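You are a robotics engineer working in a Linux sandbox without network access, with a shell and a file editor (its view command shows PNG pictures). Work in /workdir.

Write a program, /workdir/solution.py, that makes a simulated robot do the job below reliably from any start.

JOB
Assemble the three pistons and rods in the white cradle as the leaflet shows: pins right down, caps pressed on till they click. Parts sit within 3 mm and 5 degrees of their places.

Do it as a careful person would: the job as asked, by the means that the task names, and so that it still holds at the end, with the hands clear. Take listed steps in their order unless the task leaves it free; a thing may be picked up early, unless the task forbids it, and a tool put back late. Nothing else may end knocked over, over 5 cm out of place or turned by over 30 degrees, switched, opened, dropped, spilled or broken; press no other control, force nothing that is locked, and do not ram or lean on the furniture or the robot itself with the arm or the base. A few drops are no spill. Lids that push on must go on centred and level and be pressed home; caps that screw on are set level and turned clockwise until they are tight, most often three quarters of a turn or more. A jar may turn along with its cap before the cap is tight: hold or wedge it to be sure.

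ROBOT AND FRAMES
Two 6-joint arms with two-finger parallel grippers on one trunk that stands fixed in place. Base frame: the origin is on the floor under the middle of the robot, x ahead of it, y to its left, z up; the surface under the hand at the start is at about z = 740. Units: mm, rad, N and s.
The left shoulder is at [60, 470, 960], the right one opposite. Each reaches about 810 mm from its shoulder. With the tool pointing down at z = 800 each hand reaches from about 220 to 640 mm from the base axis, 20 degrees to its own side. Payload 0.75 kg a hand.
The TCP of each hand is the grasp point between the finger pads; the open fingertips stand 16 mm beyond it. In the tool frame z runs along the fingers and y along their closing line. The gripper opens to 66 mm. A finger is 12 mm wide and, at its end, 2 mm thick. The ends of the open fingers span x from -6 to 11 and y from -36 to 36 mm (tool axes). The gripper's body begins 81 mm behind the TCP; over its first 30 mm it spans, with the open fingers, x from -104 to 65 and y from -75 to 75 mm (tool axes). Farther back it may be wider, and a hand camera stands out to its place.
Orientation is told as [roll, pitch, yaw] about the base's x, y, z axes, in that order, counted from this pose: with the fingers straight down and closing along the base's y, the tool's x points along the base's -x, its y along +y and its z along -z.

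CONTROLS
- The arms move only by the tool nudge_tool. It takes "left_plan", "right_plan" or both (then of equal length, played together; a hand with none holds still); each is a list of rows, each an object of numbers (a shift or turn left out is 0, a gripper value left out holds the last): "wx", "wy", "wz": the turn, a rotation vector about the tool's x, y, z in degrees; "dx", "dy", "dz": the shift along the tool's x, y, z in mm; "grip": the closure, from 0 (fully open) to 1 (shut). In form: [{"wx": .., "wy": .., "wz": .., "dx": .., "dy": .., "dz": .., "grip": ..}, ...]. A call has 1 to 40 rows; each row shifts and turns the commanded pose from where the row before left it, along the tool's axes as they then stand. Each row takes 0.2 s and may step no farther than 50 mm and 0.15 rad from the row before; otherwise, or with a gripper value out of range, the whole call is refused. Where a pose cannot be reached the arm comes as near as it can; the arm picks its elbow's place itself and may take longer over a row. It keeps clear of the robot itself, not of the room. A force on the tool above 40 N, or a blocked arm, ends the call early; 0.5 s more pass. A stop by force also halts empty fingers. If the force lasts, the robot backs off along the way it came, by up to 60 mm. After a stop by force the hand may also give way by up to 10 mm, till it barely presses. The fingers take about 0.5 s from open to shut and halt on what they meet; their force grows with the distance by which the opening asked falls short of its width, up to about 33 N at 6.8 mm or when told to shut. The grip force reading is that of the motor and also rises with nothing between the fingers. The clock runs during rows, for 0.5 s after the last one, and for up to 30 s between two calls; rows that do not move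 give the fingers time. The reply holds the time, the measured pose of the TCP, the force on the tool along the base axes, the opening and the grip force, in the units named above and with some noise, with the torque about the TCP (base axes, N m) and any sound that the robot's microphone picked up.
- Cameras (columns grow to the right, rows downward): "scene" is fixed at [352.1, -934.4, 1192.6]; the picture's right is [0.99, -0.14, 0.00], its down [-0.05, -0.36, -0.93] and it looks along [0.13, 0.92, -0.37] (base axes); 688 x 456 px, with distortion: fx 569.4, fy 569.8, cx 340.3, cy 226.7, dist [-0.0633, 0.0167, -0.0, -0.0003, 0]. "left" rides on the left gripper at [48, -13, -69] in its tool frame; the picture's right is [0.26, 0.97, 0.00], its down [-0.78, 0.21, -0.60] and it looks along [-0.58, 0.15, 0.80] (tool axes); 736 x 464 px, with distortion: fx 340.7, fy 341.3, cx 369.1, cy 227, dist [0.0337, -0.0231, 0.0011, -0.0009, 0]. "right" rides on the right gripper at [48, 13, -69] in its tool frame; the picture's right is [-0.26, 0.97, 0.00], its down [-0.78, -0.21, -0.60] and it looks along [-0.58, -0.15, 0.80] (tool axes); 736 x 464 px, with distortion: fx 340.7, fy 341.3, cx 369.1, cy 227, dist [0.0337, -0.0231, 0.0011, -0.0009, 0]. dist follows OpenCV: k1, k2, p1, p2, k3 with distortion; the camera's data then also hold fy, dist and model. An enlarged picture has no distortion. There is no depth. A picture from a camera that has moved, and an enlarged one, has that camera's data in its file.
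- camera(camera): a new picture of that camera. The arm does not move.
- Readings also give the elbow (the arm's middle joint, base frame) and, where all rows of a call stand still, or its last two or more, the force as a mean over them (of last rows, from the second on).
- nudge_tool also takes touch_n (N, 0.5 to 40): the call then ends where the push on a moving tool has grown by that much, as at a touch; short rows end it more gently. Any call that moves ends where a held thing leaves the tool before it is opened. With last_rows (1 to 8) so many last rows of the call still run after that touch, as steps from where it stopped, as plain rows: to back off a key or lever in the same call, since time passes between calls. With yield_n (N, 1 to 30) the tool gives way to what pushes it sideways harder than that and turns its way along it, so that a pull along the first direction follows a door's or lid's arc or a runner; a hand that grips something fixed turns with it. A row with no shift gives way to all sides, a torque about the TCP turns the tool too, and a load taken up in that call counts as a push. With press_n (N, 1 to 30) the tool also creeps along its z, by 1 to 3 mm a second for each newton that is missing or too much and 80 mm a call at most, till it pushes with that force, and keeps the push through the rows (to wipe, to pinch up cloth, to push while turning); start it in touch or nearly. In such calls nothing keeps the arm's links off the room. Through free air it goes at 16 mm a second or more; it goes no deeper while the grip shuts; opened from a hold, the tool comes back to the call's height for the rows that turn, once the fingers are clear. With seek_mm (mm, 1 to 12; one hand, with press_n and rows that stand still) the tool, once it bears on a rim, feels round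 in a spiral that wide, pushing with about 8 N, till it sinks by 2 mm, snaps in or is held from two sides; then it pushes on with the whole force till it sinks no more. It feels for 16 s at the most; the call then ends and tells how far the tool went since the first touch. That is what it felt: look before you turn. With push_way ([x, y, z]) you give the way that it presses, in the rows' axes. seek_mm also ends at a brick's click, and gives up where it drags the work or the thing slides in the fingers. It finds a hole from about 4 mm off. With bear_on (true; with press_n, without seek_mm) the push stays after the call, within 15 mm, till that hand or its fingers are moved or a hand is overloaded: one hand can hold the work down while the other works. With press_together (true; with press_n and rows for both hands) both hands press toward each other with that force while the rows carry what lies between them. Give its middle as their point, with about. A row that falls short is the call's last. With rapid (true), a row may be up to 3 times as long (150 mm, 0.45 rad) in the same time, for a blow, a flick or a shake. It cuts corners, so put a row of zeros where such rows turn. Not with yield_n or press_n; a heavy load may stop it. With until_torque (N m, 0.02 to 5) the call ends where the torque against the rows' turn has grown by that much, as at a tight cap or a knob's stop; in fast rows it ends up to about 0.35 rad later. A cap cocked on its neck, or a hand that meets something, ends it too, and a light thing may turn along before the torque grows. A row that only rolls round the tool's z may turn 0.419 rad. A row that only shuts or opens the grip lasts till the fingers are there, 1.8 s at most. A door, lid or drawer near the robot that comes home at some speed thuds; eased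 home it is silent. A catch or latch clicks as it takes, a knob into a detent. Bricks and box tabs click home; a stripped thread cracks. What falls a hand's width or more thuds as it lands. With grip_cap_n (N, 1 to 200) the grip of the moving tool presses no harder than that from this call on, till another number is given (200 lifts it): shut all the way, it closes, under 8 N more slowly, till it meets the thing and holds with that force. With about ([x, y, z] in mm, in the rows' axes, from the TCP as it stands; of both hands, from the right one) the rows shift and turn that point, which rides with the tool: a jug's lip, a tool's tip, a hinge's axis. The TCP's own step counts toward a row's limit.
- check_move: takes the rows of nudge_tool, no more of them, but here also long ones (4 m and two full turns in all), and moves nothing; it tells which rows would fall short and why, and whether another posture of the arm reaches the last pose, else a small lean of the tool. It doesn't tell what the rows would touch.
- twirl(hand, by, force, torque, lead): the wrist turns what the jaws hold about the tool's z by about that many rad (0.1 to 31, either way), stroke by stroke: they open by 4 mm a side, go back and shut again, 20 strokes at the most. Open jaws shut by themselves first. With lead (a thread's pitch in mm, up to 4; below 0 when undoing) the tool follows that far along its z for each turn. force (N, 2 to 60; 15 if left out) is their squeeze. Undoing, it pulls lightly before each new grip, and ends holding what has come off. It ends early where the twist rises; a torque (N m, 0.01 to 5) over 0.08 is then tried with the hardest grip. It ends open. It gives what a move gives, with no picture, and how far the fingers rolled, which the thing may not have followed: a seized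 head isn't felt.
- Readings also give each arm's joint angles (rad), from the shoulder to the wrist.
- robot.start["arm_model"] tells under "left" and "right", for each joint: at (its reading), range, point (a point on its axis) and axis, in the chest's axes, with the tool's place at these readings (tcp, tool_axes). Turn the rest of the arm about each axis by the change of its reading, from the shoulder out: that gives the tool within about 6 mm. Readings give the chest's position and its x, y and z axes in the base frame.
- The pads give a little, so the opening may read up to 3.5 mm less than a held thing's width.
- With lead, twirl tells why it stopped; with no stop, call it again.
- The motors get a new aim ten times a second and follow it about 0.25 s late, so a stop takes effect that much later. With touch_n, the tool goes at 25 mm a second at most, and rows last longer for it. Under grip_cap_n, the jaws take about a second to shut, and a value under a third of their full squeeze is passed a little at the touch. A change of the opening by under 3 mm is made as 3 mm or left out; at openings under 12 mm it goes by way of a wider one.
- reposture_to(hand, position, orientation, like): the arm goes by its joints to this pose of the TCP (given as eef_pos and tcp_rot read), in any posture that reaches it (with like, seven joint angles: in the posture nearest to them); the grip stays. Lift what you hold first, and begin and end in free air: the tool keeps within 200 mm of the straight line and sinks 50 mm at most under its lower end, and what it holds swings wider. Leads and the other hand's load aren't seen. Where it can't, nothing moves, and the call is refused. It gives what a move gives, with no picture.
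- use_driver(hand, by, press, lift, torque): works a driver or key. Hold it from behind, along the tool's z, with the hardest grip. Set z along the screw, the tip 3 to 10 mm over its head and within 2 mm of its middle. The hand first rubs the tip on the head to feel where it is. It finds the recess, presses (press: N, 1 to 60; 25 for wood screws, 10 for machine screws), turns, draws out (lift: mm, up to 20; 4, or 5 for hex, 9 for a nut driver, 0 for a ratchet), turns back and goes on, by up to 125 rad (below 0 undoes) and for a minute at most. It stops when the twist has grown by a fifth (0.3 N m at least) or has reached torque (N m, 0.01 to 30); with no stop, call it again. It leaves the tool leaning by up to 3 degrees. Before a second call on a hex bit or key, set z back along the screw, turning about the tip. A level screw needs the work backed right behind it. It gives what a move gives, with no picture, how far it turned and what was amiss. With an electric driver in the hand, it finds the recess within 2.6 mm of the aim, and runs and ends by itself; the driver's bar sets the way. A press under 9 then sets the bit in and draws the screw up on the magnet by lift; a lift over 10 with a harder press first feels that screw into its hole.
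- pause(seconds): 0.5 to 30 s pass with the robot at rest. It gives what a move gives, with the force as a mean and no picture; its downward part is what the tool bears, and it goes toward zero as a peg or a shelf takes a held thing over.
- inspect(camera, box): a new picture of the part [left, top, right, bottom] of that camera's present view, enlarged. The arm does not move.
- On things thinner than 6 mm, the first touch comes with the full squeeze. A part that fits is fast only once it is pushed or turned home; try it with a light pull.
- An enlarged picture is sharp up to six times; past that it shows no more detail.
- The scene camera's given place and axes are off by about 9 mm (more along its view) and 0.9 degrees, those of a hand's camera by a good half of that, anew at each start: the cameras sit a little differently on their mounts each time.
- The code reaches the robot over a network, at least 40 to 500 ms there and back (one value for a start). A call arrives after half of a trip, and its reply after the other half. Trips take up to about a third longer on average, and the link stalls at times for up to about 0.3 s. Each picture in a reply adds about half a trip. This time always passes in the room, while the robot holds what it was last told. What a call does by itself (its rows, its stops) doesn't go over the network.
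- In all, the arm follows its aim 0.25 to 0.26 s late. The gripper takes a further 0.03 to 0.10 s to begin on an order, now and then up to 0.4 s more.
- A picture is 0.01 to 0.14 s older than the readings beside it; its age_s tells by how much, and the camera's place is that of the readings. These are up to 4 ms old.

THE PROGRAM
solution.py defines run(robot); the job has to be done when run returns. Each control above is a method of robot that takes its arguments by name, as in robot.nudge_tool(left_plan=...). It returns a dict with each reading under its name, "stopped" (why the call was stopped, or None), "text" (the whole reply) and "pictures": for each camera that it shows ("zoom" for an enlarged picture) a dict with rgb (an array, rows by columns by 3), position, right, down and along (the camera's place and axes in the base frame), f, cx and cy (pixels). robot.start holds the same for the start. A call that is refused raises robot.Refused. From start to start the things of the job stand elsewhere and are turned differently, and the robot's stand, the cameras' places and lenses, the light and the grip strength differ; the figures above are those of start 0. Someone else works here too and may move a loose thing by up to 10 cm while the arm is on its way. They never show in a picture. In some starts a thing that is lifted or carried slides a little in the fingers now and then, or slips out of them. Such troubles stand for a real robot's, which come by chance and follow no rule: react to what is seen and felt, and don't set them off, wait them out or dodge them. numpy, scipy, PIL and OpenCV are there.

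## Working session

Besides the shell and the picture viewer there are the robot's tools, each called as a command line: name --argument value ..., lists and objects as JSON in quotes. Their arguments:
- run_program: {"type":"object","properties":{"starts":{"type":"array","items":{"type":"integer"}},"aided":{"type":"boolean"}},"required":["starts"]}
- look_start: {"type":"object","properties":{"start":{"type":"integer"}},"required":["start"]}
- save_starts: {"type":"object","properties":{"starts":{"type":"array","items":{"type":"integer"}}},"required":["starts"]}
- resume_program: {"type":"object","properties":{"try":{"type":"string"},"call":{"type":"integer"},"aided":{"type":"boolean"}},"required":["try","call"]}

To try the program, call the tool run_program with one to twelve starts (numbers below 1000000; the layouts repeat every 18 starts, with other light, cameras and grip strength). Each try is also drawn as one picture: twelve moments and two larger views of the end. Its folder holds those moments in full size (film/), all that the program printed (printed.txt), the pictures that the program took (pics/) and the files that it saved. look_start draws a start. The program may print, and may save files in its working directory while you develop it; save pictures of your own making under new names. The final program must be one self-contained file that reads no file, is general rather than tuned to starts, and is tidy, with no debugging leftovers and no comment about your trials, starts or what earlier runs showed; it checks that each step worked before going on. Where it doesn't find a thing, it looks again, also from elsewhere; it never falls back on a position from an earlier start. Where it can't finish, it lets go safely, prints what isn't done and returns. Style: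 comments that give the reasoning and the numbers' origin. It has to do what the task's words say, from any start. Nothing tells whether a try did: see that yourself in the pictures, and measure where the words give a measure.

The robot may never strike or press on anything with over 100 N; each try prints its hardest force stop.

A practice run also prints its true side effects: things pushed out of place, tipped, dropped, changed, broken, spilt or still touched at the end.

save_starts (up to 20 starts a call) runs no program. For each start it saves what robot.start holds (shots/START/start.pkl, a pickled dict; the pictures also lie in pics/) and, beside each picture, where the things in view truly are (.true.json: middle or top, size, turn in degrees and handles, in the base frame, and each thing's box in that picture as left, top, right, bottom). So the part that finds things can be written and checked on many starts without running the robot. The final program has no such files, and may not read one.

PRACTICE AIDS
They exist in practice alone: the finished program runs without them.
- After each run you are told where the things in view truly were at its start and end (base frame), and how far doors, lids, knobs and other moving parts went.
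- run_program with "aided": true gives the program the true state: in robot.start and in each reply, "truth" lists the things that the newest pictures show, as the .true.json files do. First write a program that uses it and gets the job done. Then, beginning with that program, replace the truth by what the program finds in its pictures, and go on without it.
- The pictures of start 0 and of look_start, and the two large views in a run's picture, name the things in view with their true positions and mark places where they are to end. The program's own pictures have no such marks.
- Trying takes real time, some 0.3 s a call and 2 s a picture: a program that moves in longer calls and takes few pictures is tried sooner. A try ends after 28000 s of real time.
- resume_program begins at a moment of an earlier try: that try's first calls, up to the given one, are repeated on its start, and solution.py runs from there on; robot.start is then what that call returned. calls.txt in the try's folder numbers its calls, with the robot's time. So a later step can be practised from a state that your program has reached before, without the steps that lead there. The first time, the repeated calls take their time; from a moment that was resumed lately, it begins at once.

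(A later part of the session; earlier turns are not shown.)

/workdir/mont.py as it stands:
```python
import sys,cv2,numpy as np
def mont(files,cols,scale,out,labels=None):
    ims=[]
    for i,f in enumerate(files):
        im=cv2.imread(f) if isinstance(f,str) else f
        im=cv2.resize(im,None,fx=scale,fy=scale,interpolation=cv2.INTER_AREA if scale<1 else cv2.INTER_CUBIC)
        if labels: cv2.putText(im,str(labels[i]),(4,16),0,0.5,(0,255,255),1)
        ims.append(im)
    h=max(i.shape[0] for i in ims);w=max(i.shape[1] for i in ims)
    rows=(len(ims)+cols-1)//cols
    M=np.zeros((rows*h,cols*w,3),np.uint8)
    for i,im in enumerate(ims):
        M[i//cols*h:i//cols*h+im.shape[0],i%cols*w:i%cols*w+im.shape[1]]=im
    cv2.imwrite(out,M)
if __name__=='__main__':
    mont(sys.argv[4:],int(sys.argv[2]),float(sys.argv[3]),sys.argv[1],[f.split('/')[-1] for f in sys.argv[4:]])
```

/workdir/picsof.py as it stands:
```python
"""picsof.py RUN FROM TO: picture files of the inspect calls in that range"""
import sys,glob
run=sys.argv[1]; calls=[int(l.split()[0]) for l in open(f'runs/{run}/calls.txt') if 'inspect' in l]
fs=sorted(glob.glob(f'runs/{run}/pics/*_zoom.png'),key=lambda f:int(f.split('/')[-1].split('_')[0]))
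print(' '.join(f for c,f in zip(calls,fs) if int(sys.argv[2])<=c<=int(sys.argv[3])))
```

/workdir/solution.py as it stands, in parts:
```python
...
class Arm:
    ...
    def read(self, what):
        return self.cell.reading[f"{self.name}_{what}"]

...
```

run_program --starts '[240,241,242,243,244,245]'

```text
start 240: the program ran to its end; ended at 1294 s after 1026 calls; force stops 0; side effects: none; picture: runs/084_start240/film.png
truly, at the start (base frame, mm): piston middle [576.0, 402.0, 779.0], turned -84.0 degrees; connecting rod middle [643.0, -179.0, 748.0], turned -81.0 degrees; gudgeon pin middle [450.0, 326.0, 763.0], turned -84.0 degrees; piston middle [586.0, 312.0, 779.0], turned -84.0 degrees; connecting rod middle [676.0, -282.0, 748.0], turned -79.0 degrees; gudgeon pin middle [455.0, 278.0, 763.0], turned -84.0 degrees; piston middle [595.0, 223.0, 779.0], turned -84.0 degrees; connecting rod middle [698.0, -376.0, 748.0], turned -82.0 degrees; gudgeon pin middle [460.0, 230.0, 763.0], turned -84.0 degrees; big-end cap middle [440.0, -172.0, 748.0], turned -56.0 degrees; big-end cap middle [504.0, -207.0, 748.0], turned -63.0 degrees; big-end cap middle [397.0, -329.0, 748.0], turned -44.0 degrees
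truly, at the end (base frame, mm): piston middle [647.0, -73.0, 779.0], turned -84.0 degrees; connecting rod middle [568.0, 99.0, 778.0], turned -83.0 degrees; gudgeon pin middle [635.0, 14.0, 780.0], turned -162.0 degrees; piston middle [629.0, 106.0, 779.0], turned -84.0 degrees; connecting rod middle [587.0, -80.0, 778.0], turned -84.0 degrees; gudgeon pin middle [644.0, -73.0, 780.0], turned -95.0 degrees; piston middle [638.0, 15.0, 779.0], turned -84.0 degrees; connecting rod middle [577.0, 9.0, 778.0], turned -85.0 degrees; gudgeon pin middle [625.0, 106.0, 780.0], turned -141.0 degrees; big-end cap middle [509.0, 92.0, 779.0], turned -83.0 degrees; big-end cap middle [528.0, -86.0, 779.0], turned -84.0 degrees; big-end cap middle [519.0, 3.0, 779.0], turned -85.0 degrees
All twelve parts were seen to sit, and each cap clicked.

start 241: the program ran to its end; ended at 1156 s after 992 calls; force stops 0; side effects: none; picture: runs/084_start241/film.png
truly, at the start (base frame, mm): piston middle [579.0, 385.0, 779.0], turned -86.0 degrees; connecting rod middle [602.0, -220.0, 748.0], turned -83.0 degrees; gudgeon pin middle [451.0, 313.0, 763.0], turned -86.0 degrees; piston middle [586.0, 295.0, 779.0], turned -86.0 degrees; connecting rod middle [606.0, -307.0, 748.0], turned -77.0 degrees; gudgeon pin middle [454.0, 265.0, 763.0], turned -86.0 degrees; piston middle [593.0, 206.0, 779.0], turned -86.0 degrees; connecting rod middle [602.0, -438.0, 748.0], turned -112.0 degrees; gudgeon pin middle [458.0, 218.0, 763.0], turned -86.0 degrees; big-end cap middle [373.0, -192.0, 748.0], turned -90.0 degrees; big-end cap middle [485.0, -303.0, 748.0], turned -95.0 degrees; big-end cap middle [407.0, -377.0, 748.0], turned -48.0 degrees
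truly, at the end (base frame, mm): piston middle [637.0, -92.0, 779.0], turned -86.0 degrees; connecting rod middle [562.0, 82.0, 778.0], turned -85.0 degrees; gudgeon pin middle [626.0, -4.0, 780.0], turned -167.0 degrees; piston middle [623.0, 87.0, 779.0], turned -86.0 degrees; connecting rod middle [576.0, -96.0, 778.0], turned -86.0 degrees; gudgeon pin middle [633.0, -92.0, 780.0], turned 159.0 degrees; piston middle [630.0, -3.0, 779.0], turned -86.0 degrees; connecting rod middle [569.0, -8.0, 778.0], turned -86.0 degrees; gudgeon pin middle [619.0, 87.0, 780.0], turned 17.0 degrees; big-end cap middle [503.0, 78.0, 779.0], turned -85.0 degrees; big-end cap middle [517.0, -100.0, 779.0], turned -86.0 degrees; big-end cap middle [510.0, -12.0, 779.0], turned -86.0 degrees
All twelve parts were seen to sit, and each cap clicked.

start 242: the program ran to its end; ended at 1741 s after 1047 calls; force stops 0; side effects: none; picture: runs/084_start242/film.png
truly, at the start (base frame, mm): piston middle [603.0, 362.0, 779.0], turned -87.0 degrees; connecting rod middle [692.0, -227.0, 748.0], turned -79.0 degrees; gudgeon pin middle [472.0, 293.0, 763.0], turned -87.0 degrees; piston middle [607.0, 272.0, 779.0], turned -87.0 degrees; connecting rod middle [624.0, -326.0, 748.0], turned -95.0 degrees; gudgeon pin middle [475.0, 245.0, 763.0], turned -87.0 degrees; piston middle [612.0, 182.0, 779.0], turned -87.0 degrees; connecting rod middle [648.0, -444.0, 748.0], turned -94.0 degrees; gudgeon pin middle [477.0, 197.0, 763.0], turned -87.0 degrees; big-end cap middle [392.0, -126.0, 748.0], turned -50.0 degrees; big-end cap middle [488.0, -250.0, 748.0], turned -49.0 degrees; big-end cap middle [394.0, -352.0, 748.0], turned -55.0 degrees
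truly, at the end (base frame, mm): piston middle [648.0, -116.0, 779.0], turned -87.0 degrees; connecting rod middle [578.0, 60.0, 778.0], turned -87.0 degrees; gudgeon pin middle [640.0, -26.0, 780.0], turned 41.0 degrees; piston middle [639.0, 63.0, 779.0], turned -87.0 degrees; connecting rod middle [587.0, -120.0, 778.0], turned -87.0 degrees; gudgeon pin middle [645.0, -117.0, 780.0], turned 37.0 degrees; piston middle [644.0, -26.0, 779.0], turned -87.0 degrees; connecting rod middle [583.0, -29.0, 778.0], turned -87.0 degrees; gudgeon pin middle [635.0, 63.0, 780.0], turned -123.0 degrees; big-end cap middle [519.0, 56.0, 779.0], turned -87.0 degrees; big-end cap middle [528.0, -123.0, 779.0], turned -87.0 degrees; big-end cap middle [524.0, -32.0, 779.0], turned -87.0 degrees
All twelve parts were seen to sit, and each cap clicked.

start 243: the program ran to its end; ended at 1047 s after 898 calls; force stops 0; side effects: none; picture: runs/084_start243/film.png
truly, at the start (base frame, mm): piston middle [566.0, 402.0, 779.0], turned -84.0 degrees; connecting rod middle [662.0, -183.0, 748.0], turned -69.0 degrees; gudgeon pin middle [440.0, 325.0, 763.0], turned -84.0 degrees; piston middle [576.0, 312.0, 779.0], turned -84.0 degrees; connecting rod middle [655.0, -287.0, 748.0], turned -82.0 degrees; gudgeon pin middle [446.0, 277.0, 763.0], turned -84.0 degrees; piston middle [587.0, 223.0, 779.0], turned -84.0 degrees; connecting rod middle [619.0, -420.0, 748.0], turned -85.0 degrees; gudgeon pin middle [451.0, 230.0, 763.0], turned -84.0 degrees; big-end cap middle [543.0, -232.0, 748.0], turned -85.0 degrees; big-end cap middle [414.0, -194.0, 748.0], turned -111.0 degrees; big-end cap middle [466.0, -374.0, 748.0], turned -117.0 degrees
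truly, at the end (base frame, mm): piston middle [641.0, -72.0, 779.0], turned -84.0 degrees; connecting rod middle [560.0, 98.0, 778.0], turned -84.0 degrees; gudgeon pin middle [627.0, 15.0, 780.0], turned 30.0 degrees; piston middle [621.0, 105.0, 779.0], turned -84.0 degrees; connecting rod middle [580.0, -79.0, 778.0], turned -84.0 degrees; piston middle [631.0, 15.0, 779.0], turned -84.0 degrees; connecting rod middle [570.0, 10.0, 778.0], turned -85.0 degrees; big-end cap middle [521.0, -85.0, 779.0], turned -84.0 degrees; big-end cap middle [502.0, 91.0, 779.0], turned -84.0 degrees; big-end cap middle [511.0, 4.0, 779.0], turned -85.0 degrees
All twelve parts were seen to sit, and each cap clicked.

start 244: the program ran to its end; ended at 1333 s after 1092 calls; force stops 0; side effects: none; picture: runs/084_start244/film.png
truly, at the start (base frame, mm): piston middle [578.0, 402.0, 779.0], turned -84.0 degrees; connecting rod middle [607.0, -187.0, 748.0], turned -84.0 degrees; gudgeon pin middle [451.0, 328.0, 763.0], turned -84.0 degrees; piston middle [587.0, 313.0, 779.0], turned -84.0 degrees; connecting rod middle [676.0, -263.0, 748.0], turned -75.0 degrees; gudgeon pin middle [455.0, 280.0, 763.0], turned -84.0 degrees; piston middle [595.0, 223.0, 779.0], turned -84.0 degrees; connecting rod middle [633.0, -403.0, 748.0], turned -120.0 degrees; gudgeon pin middle [460.0, 232.0, 763.0], turned -84.0 degrees; big-end cap middle [394.0, -94.0, 748.0], turned -74.0 degrees; big-end cap middle [437.0, -275.0, 748.0], turned -59.0 degrees; big-end cap middle [501.0, -288.0, 748.0], turned -55.0 degrees
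truly, at the end (base frame, mm): piston middle [646.0, -74.0, 779.0], turned -84.0 degrees; connecting rod middle [567.0, 99.0, 778.0], turned -84.0 degrees; gudgeon pin middle [633.0, 17.0, 780.0], turned 13.0 degrees; piston middle [628.0, 106.0, 779.0], turned -84.0 degrees; connecting rod middle [585.0, -79.0, 778.0], turned -85.0 degrees; gudgeon pin middle [642.0, -75.0, 780.0], turned -74.0 degrees; piston middle [637.0, 17.0, 779.0], turned -84.0 degrees; connecting rod middle [576.0, 11.0, 778.0], turned -85.0 degrees; gudgeon pin middle [624.0, 105.0, 780.0], turned -140.0 degrees; big-end cap middle [509.0, 93.0, 779.0], turned -84.0 degrees; big-end cap middle [526.0, -84.0, 779.0], turned -85.0 degrees; big-end cap middle [517.0, 6.0, 779.0], turned -85.0 degrees
All twelve parts were seen to sit, and each cap clicked.

start 245: the program ran to its end; ended at 1570 s after 1143 calls; force stops 0; side effects: none; picture: runs/084_start245/film.png
truly, at the start (base frame, mm): piston middle [627.0, 345.0, 779.0], turned -90.0 degrees; connecting rod middle [674.0, -246.0, 748.0], turned -80.0 degrees; gudgeon pin middle [492.0, 284.0, 763.0], turned -90.0 degrees; piston middle [626.0, 255.0, 779.0], turned -90.0 degrees; connecting rod middle [595.0, -348.0, 748.0], turned -87.0 degrees; gudgeon pin middle [492.0, 236.0, 763.0], turned -90.0 degrees; piston middle [625.0, 165.0, 779.0], turned -90.0 degrees; connecting rod middle [582.0, -432.0, 748.0], turned -87.0 degrees; gudgeon pin middle [491.0, 188.0, 763.0], turned -90.0 degrees; big-end cap middle [411.0, -244.0, 748.0], turned -78.0 degrees; big-end cap middle [418.0, -361.0, 748.0], turned -67.0 degrees; big-end cap middle [468.0, -465.0, 748.0], turned -71.0 degrees
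truly, at the end (base frame, mm): piston middle [644.0, -135.0, 779.0], turned -90.0 degrees; connecting rod middle [584.0, 45.0, 778.0], turned -90.0 degrees; gudgeon pin middle [641.0, -46.0, 780.0], turned -57.0 degrees; piston middle [645.0, 45.0, 779.0], turned -90.0 degrees; connecting rod middle [583.0, -134.0, 778.0], turned -91.0 degrees; gudgeon pin middle [640.0, -135.0, 780.0], turned -179.0 degrees; piston middle [644.0, -46.0, 779.0], turned -90.0 degrees; connecting rod middle [583.0, -45.0, 778.0], turned -92.0 degrees; gudgeon pin middle [642.0, 45.0, 780.0], turned -147.0 degrees; big-end cap middle [525.0, 45.0, 779.0], turned -90.0 degrees; big-end cap middle [524.0, -133.0, 779.0], turned -91.0 degrees; big-end cap middle [524.0, -43.0, 779.0], turned -92.0 degrees
All twelve parts were seen to sit, and each cap clicked.
```

```bash
cd /workdir; md5sum solution.py; fs=""; for r in 083_start229 083_start231 083_start236 083_start238 084_start24{0,1,2,3,4,5}; do for c in $(grep reposture runs/$r/calls.txt | awk '$1>2{print $1}'); do echo -n "$r@$c "; fs="$fs $(python3 picsof.py $r $((c-40)) $c | awk '{print $NF}') $(python3 picsof.py $r $c $((c+40)) | cut -d' ' -f1-2)"; done; done; python3 mont.py /tmp/b.png 6 0.3 $fs; python3 mont.py /tmp/a.png 4 0.48 $(python3 picsof.py 084_start243 690 898 | tr ' ' '\n' | tail -3) $(python3 picsof.py 084_start243 690 830 | tr ' ' '\n' | tail -21)
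```

```text
d26f2f20f070b98c78757c3a9f9987fd  solution.py
083_start229@538 083_start231@569 083_start236@252 083_start236@442 083_start238@230 084_start240@349 084_start240@572 084_start242@900 084_start245@120 
```

View /tmp/a.png

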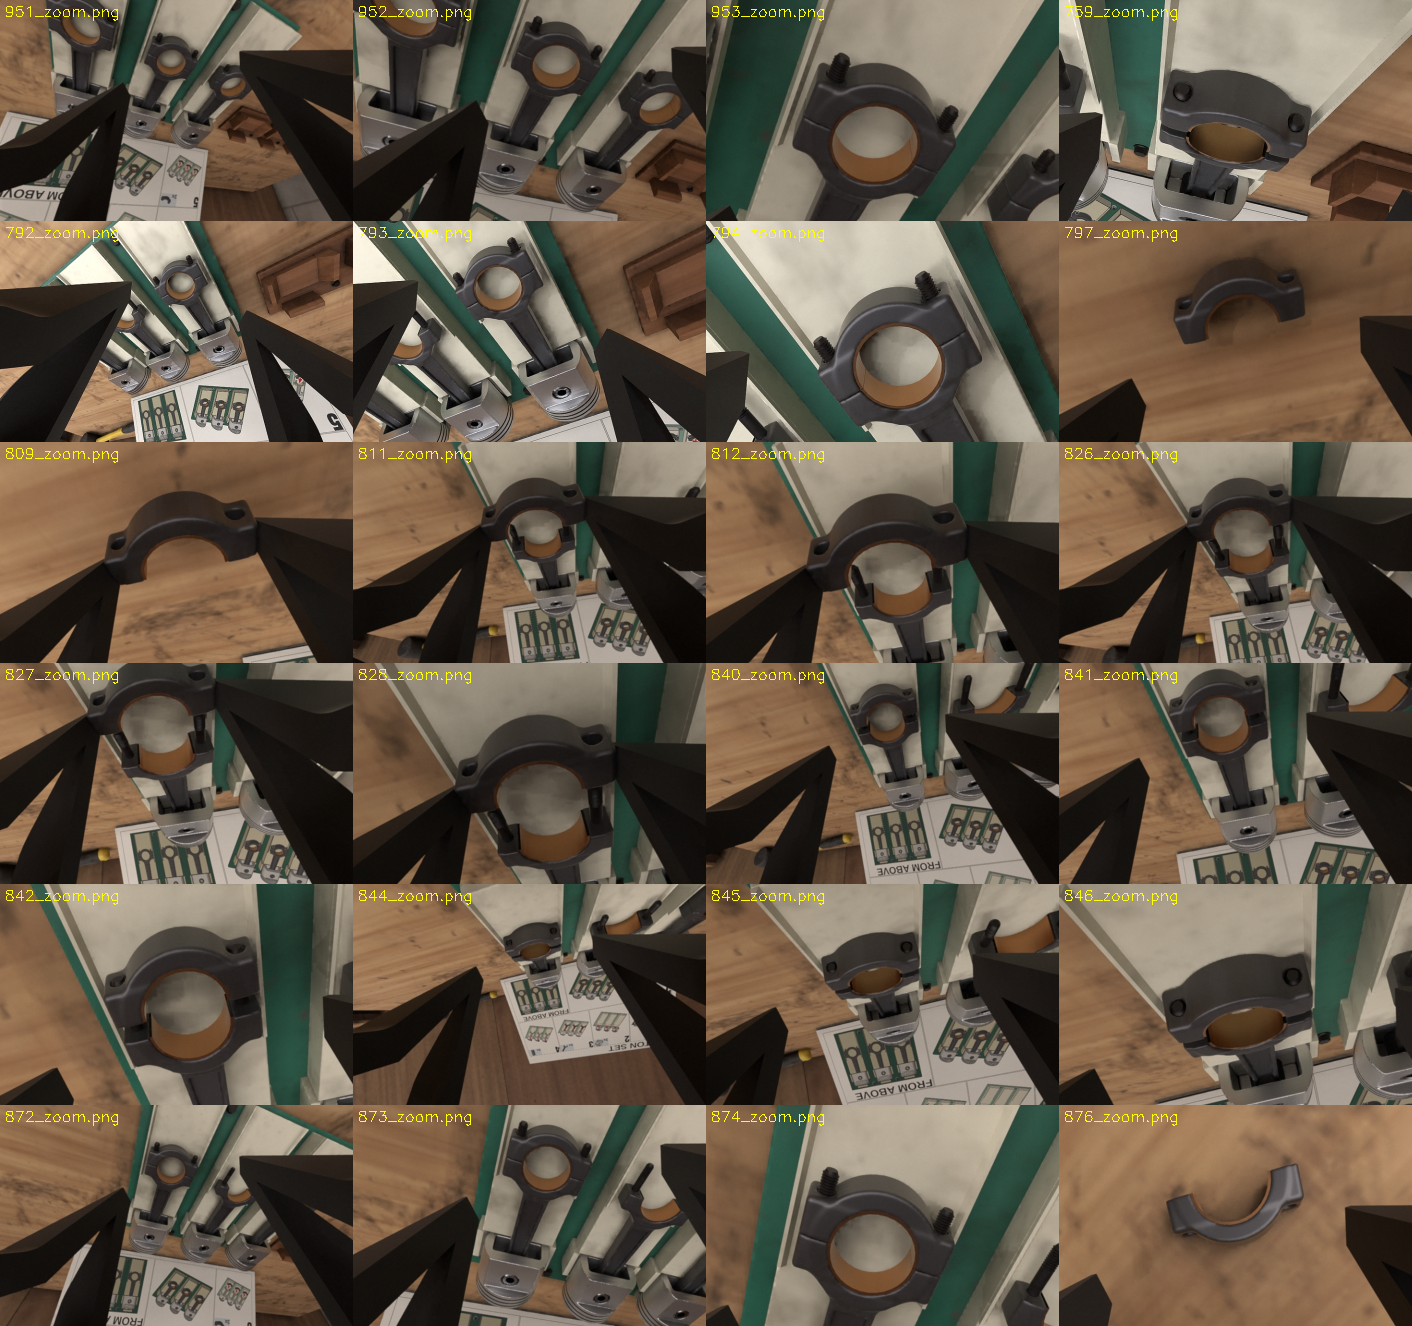

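View /tmp/b.png

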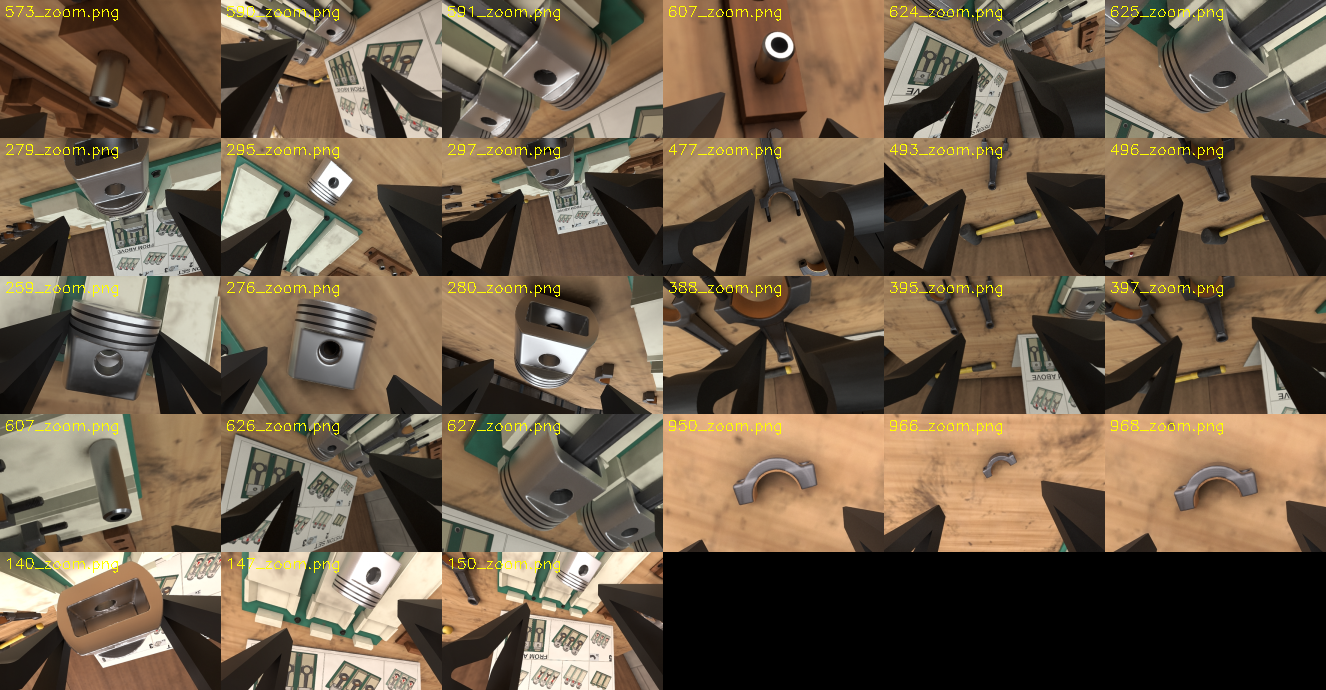

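```bash
cd /workdir && md5sum solution.py && python -c "import ast;ast.parse(open('solution.py').read());print('parses')" && grep -n "^def run" solution.py
```

```text
d26f2f20f070b98c78757c3a9f9987fd  solution.py
parses
2210:def run(robot):
```

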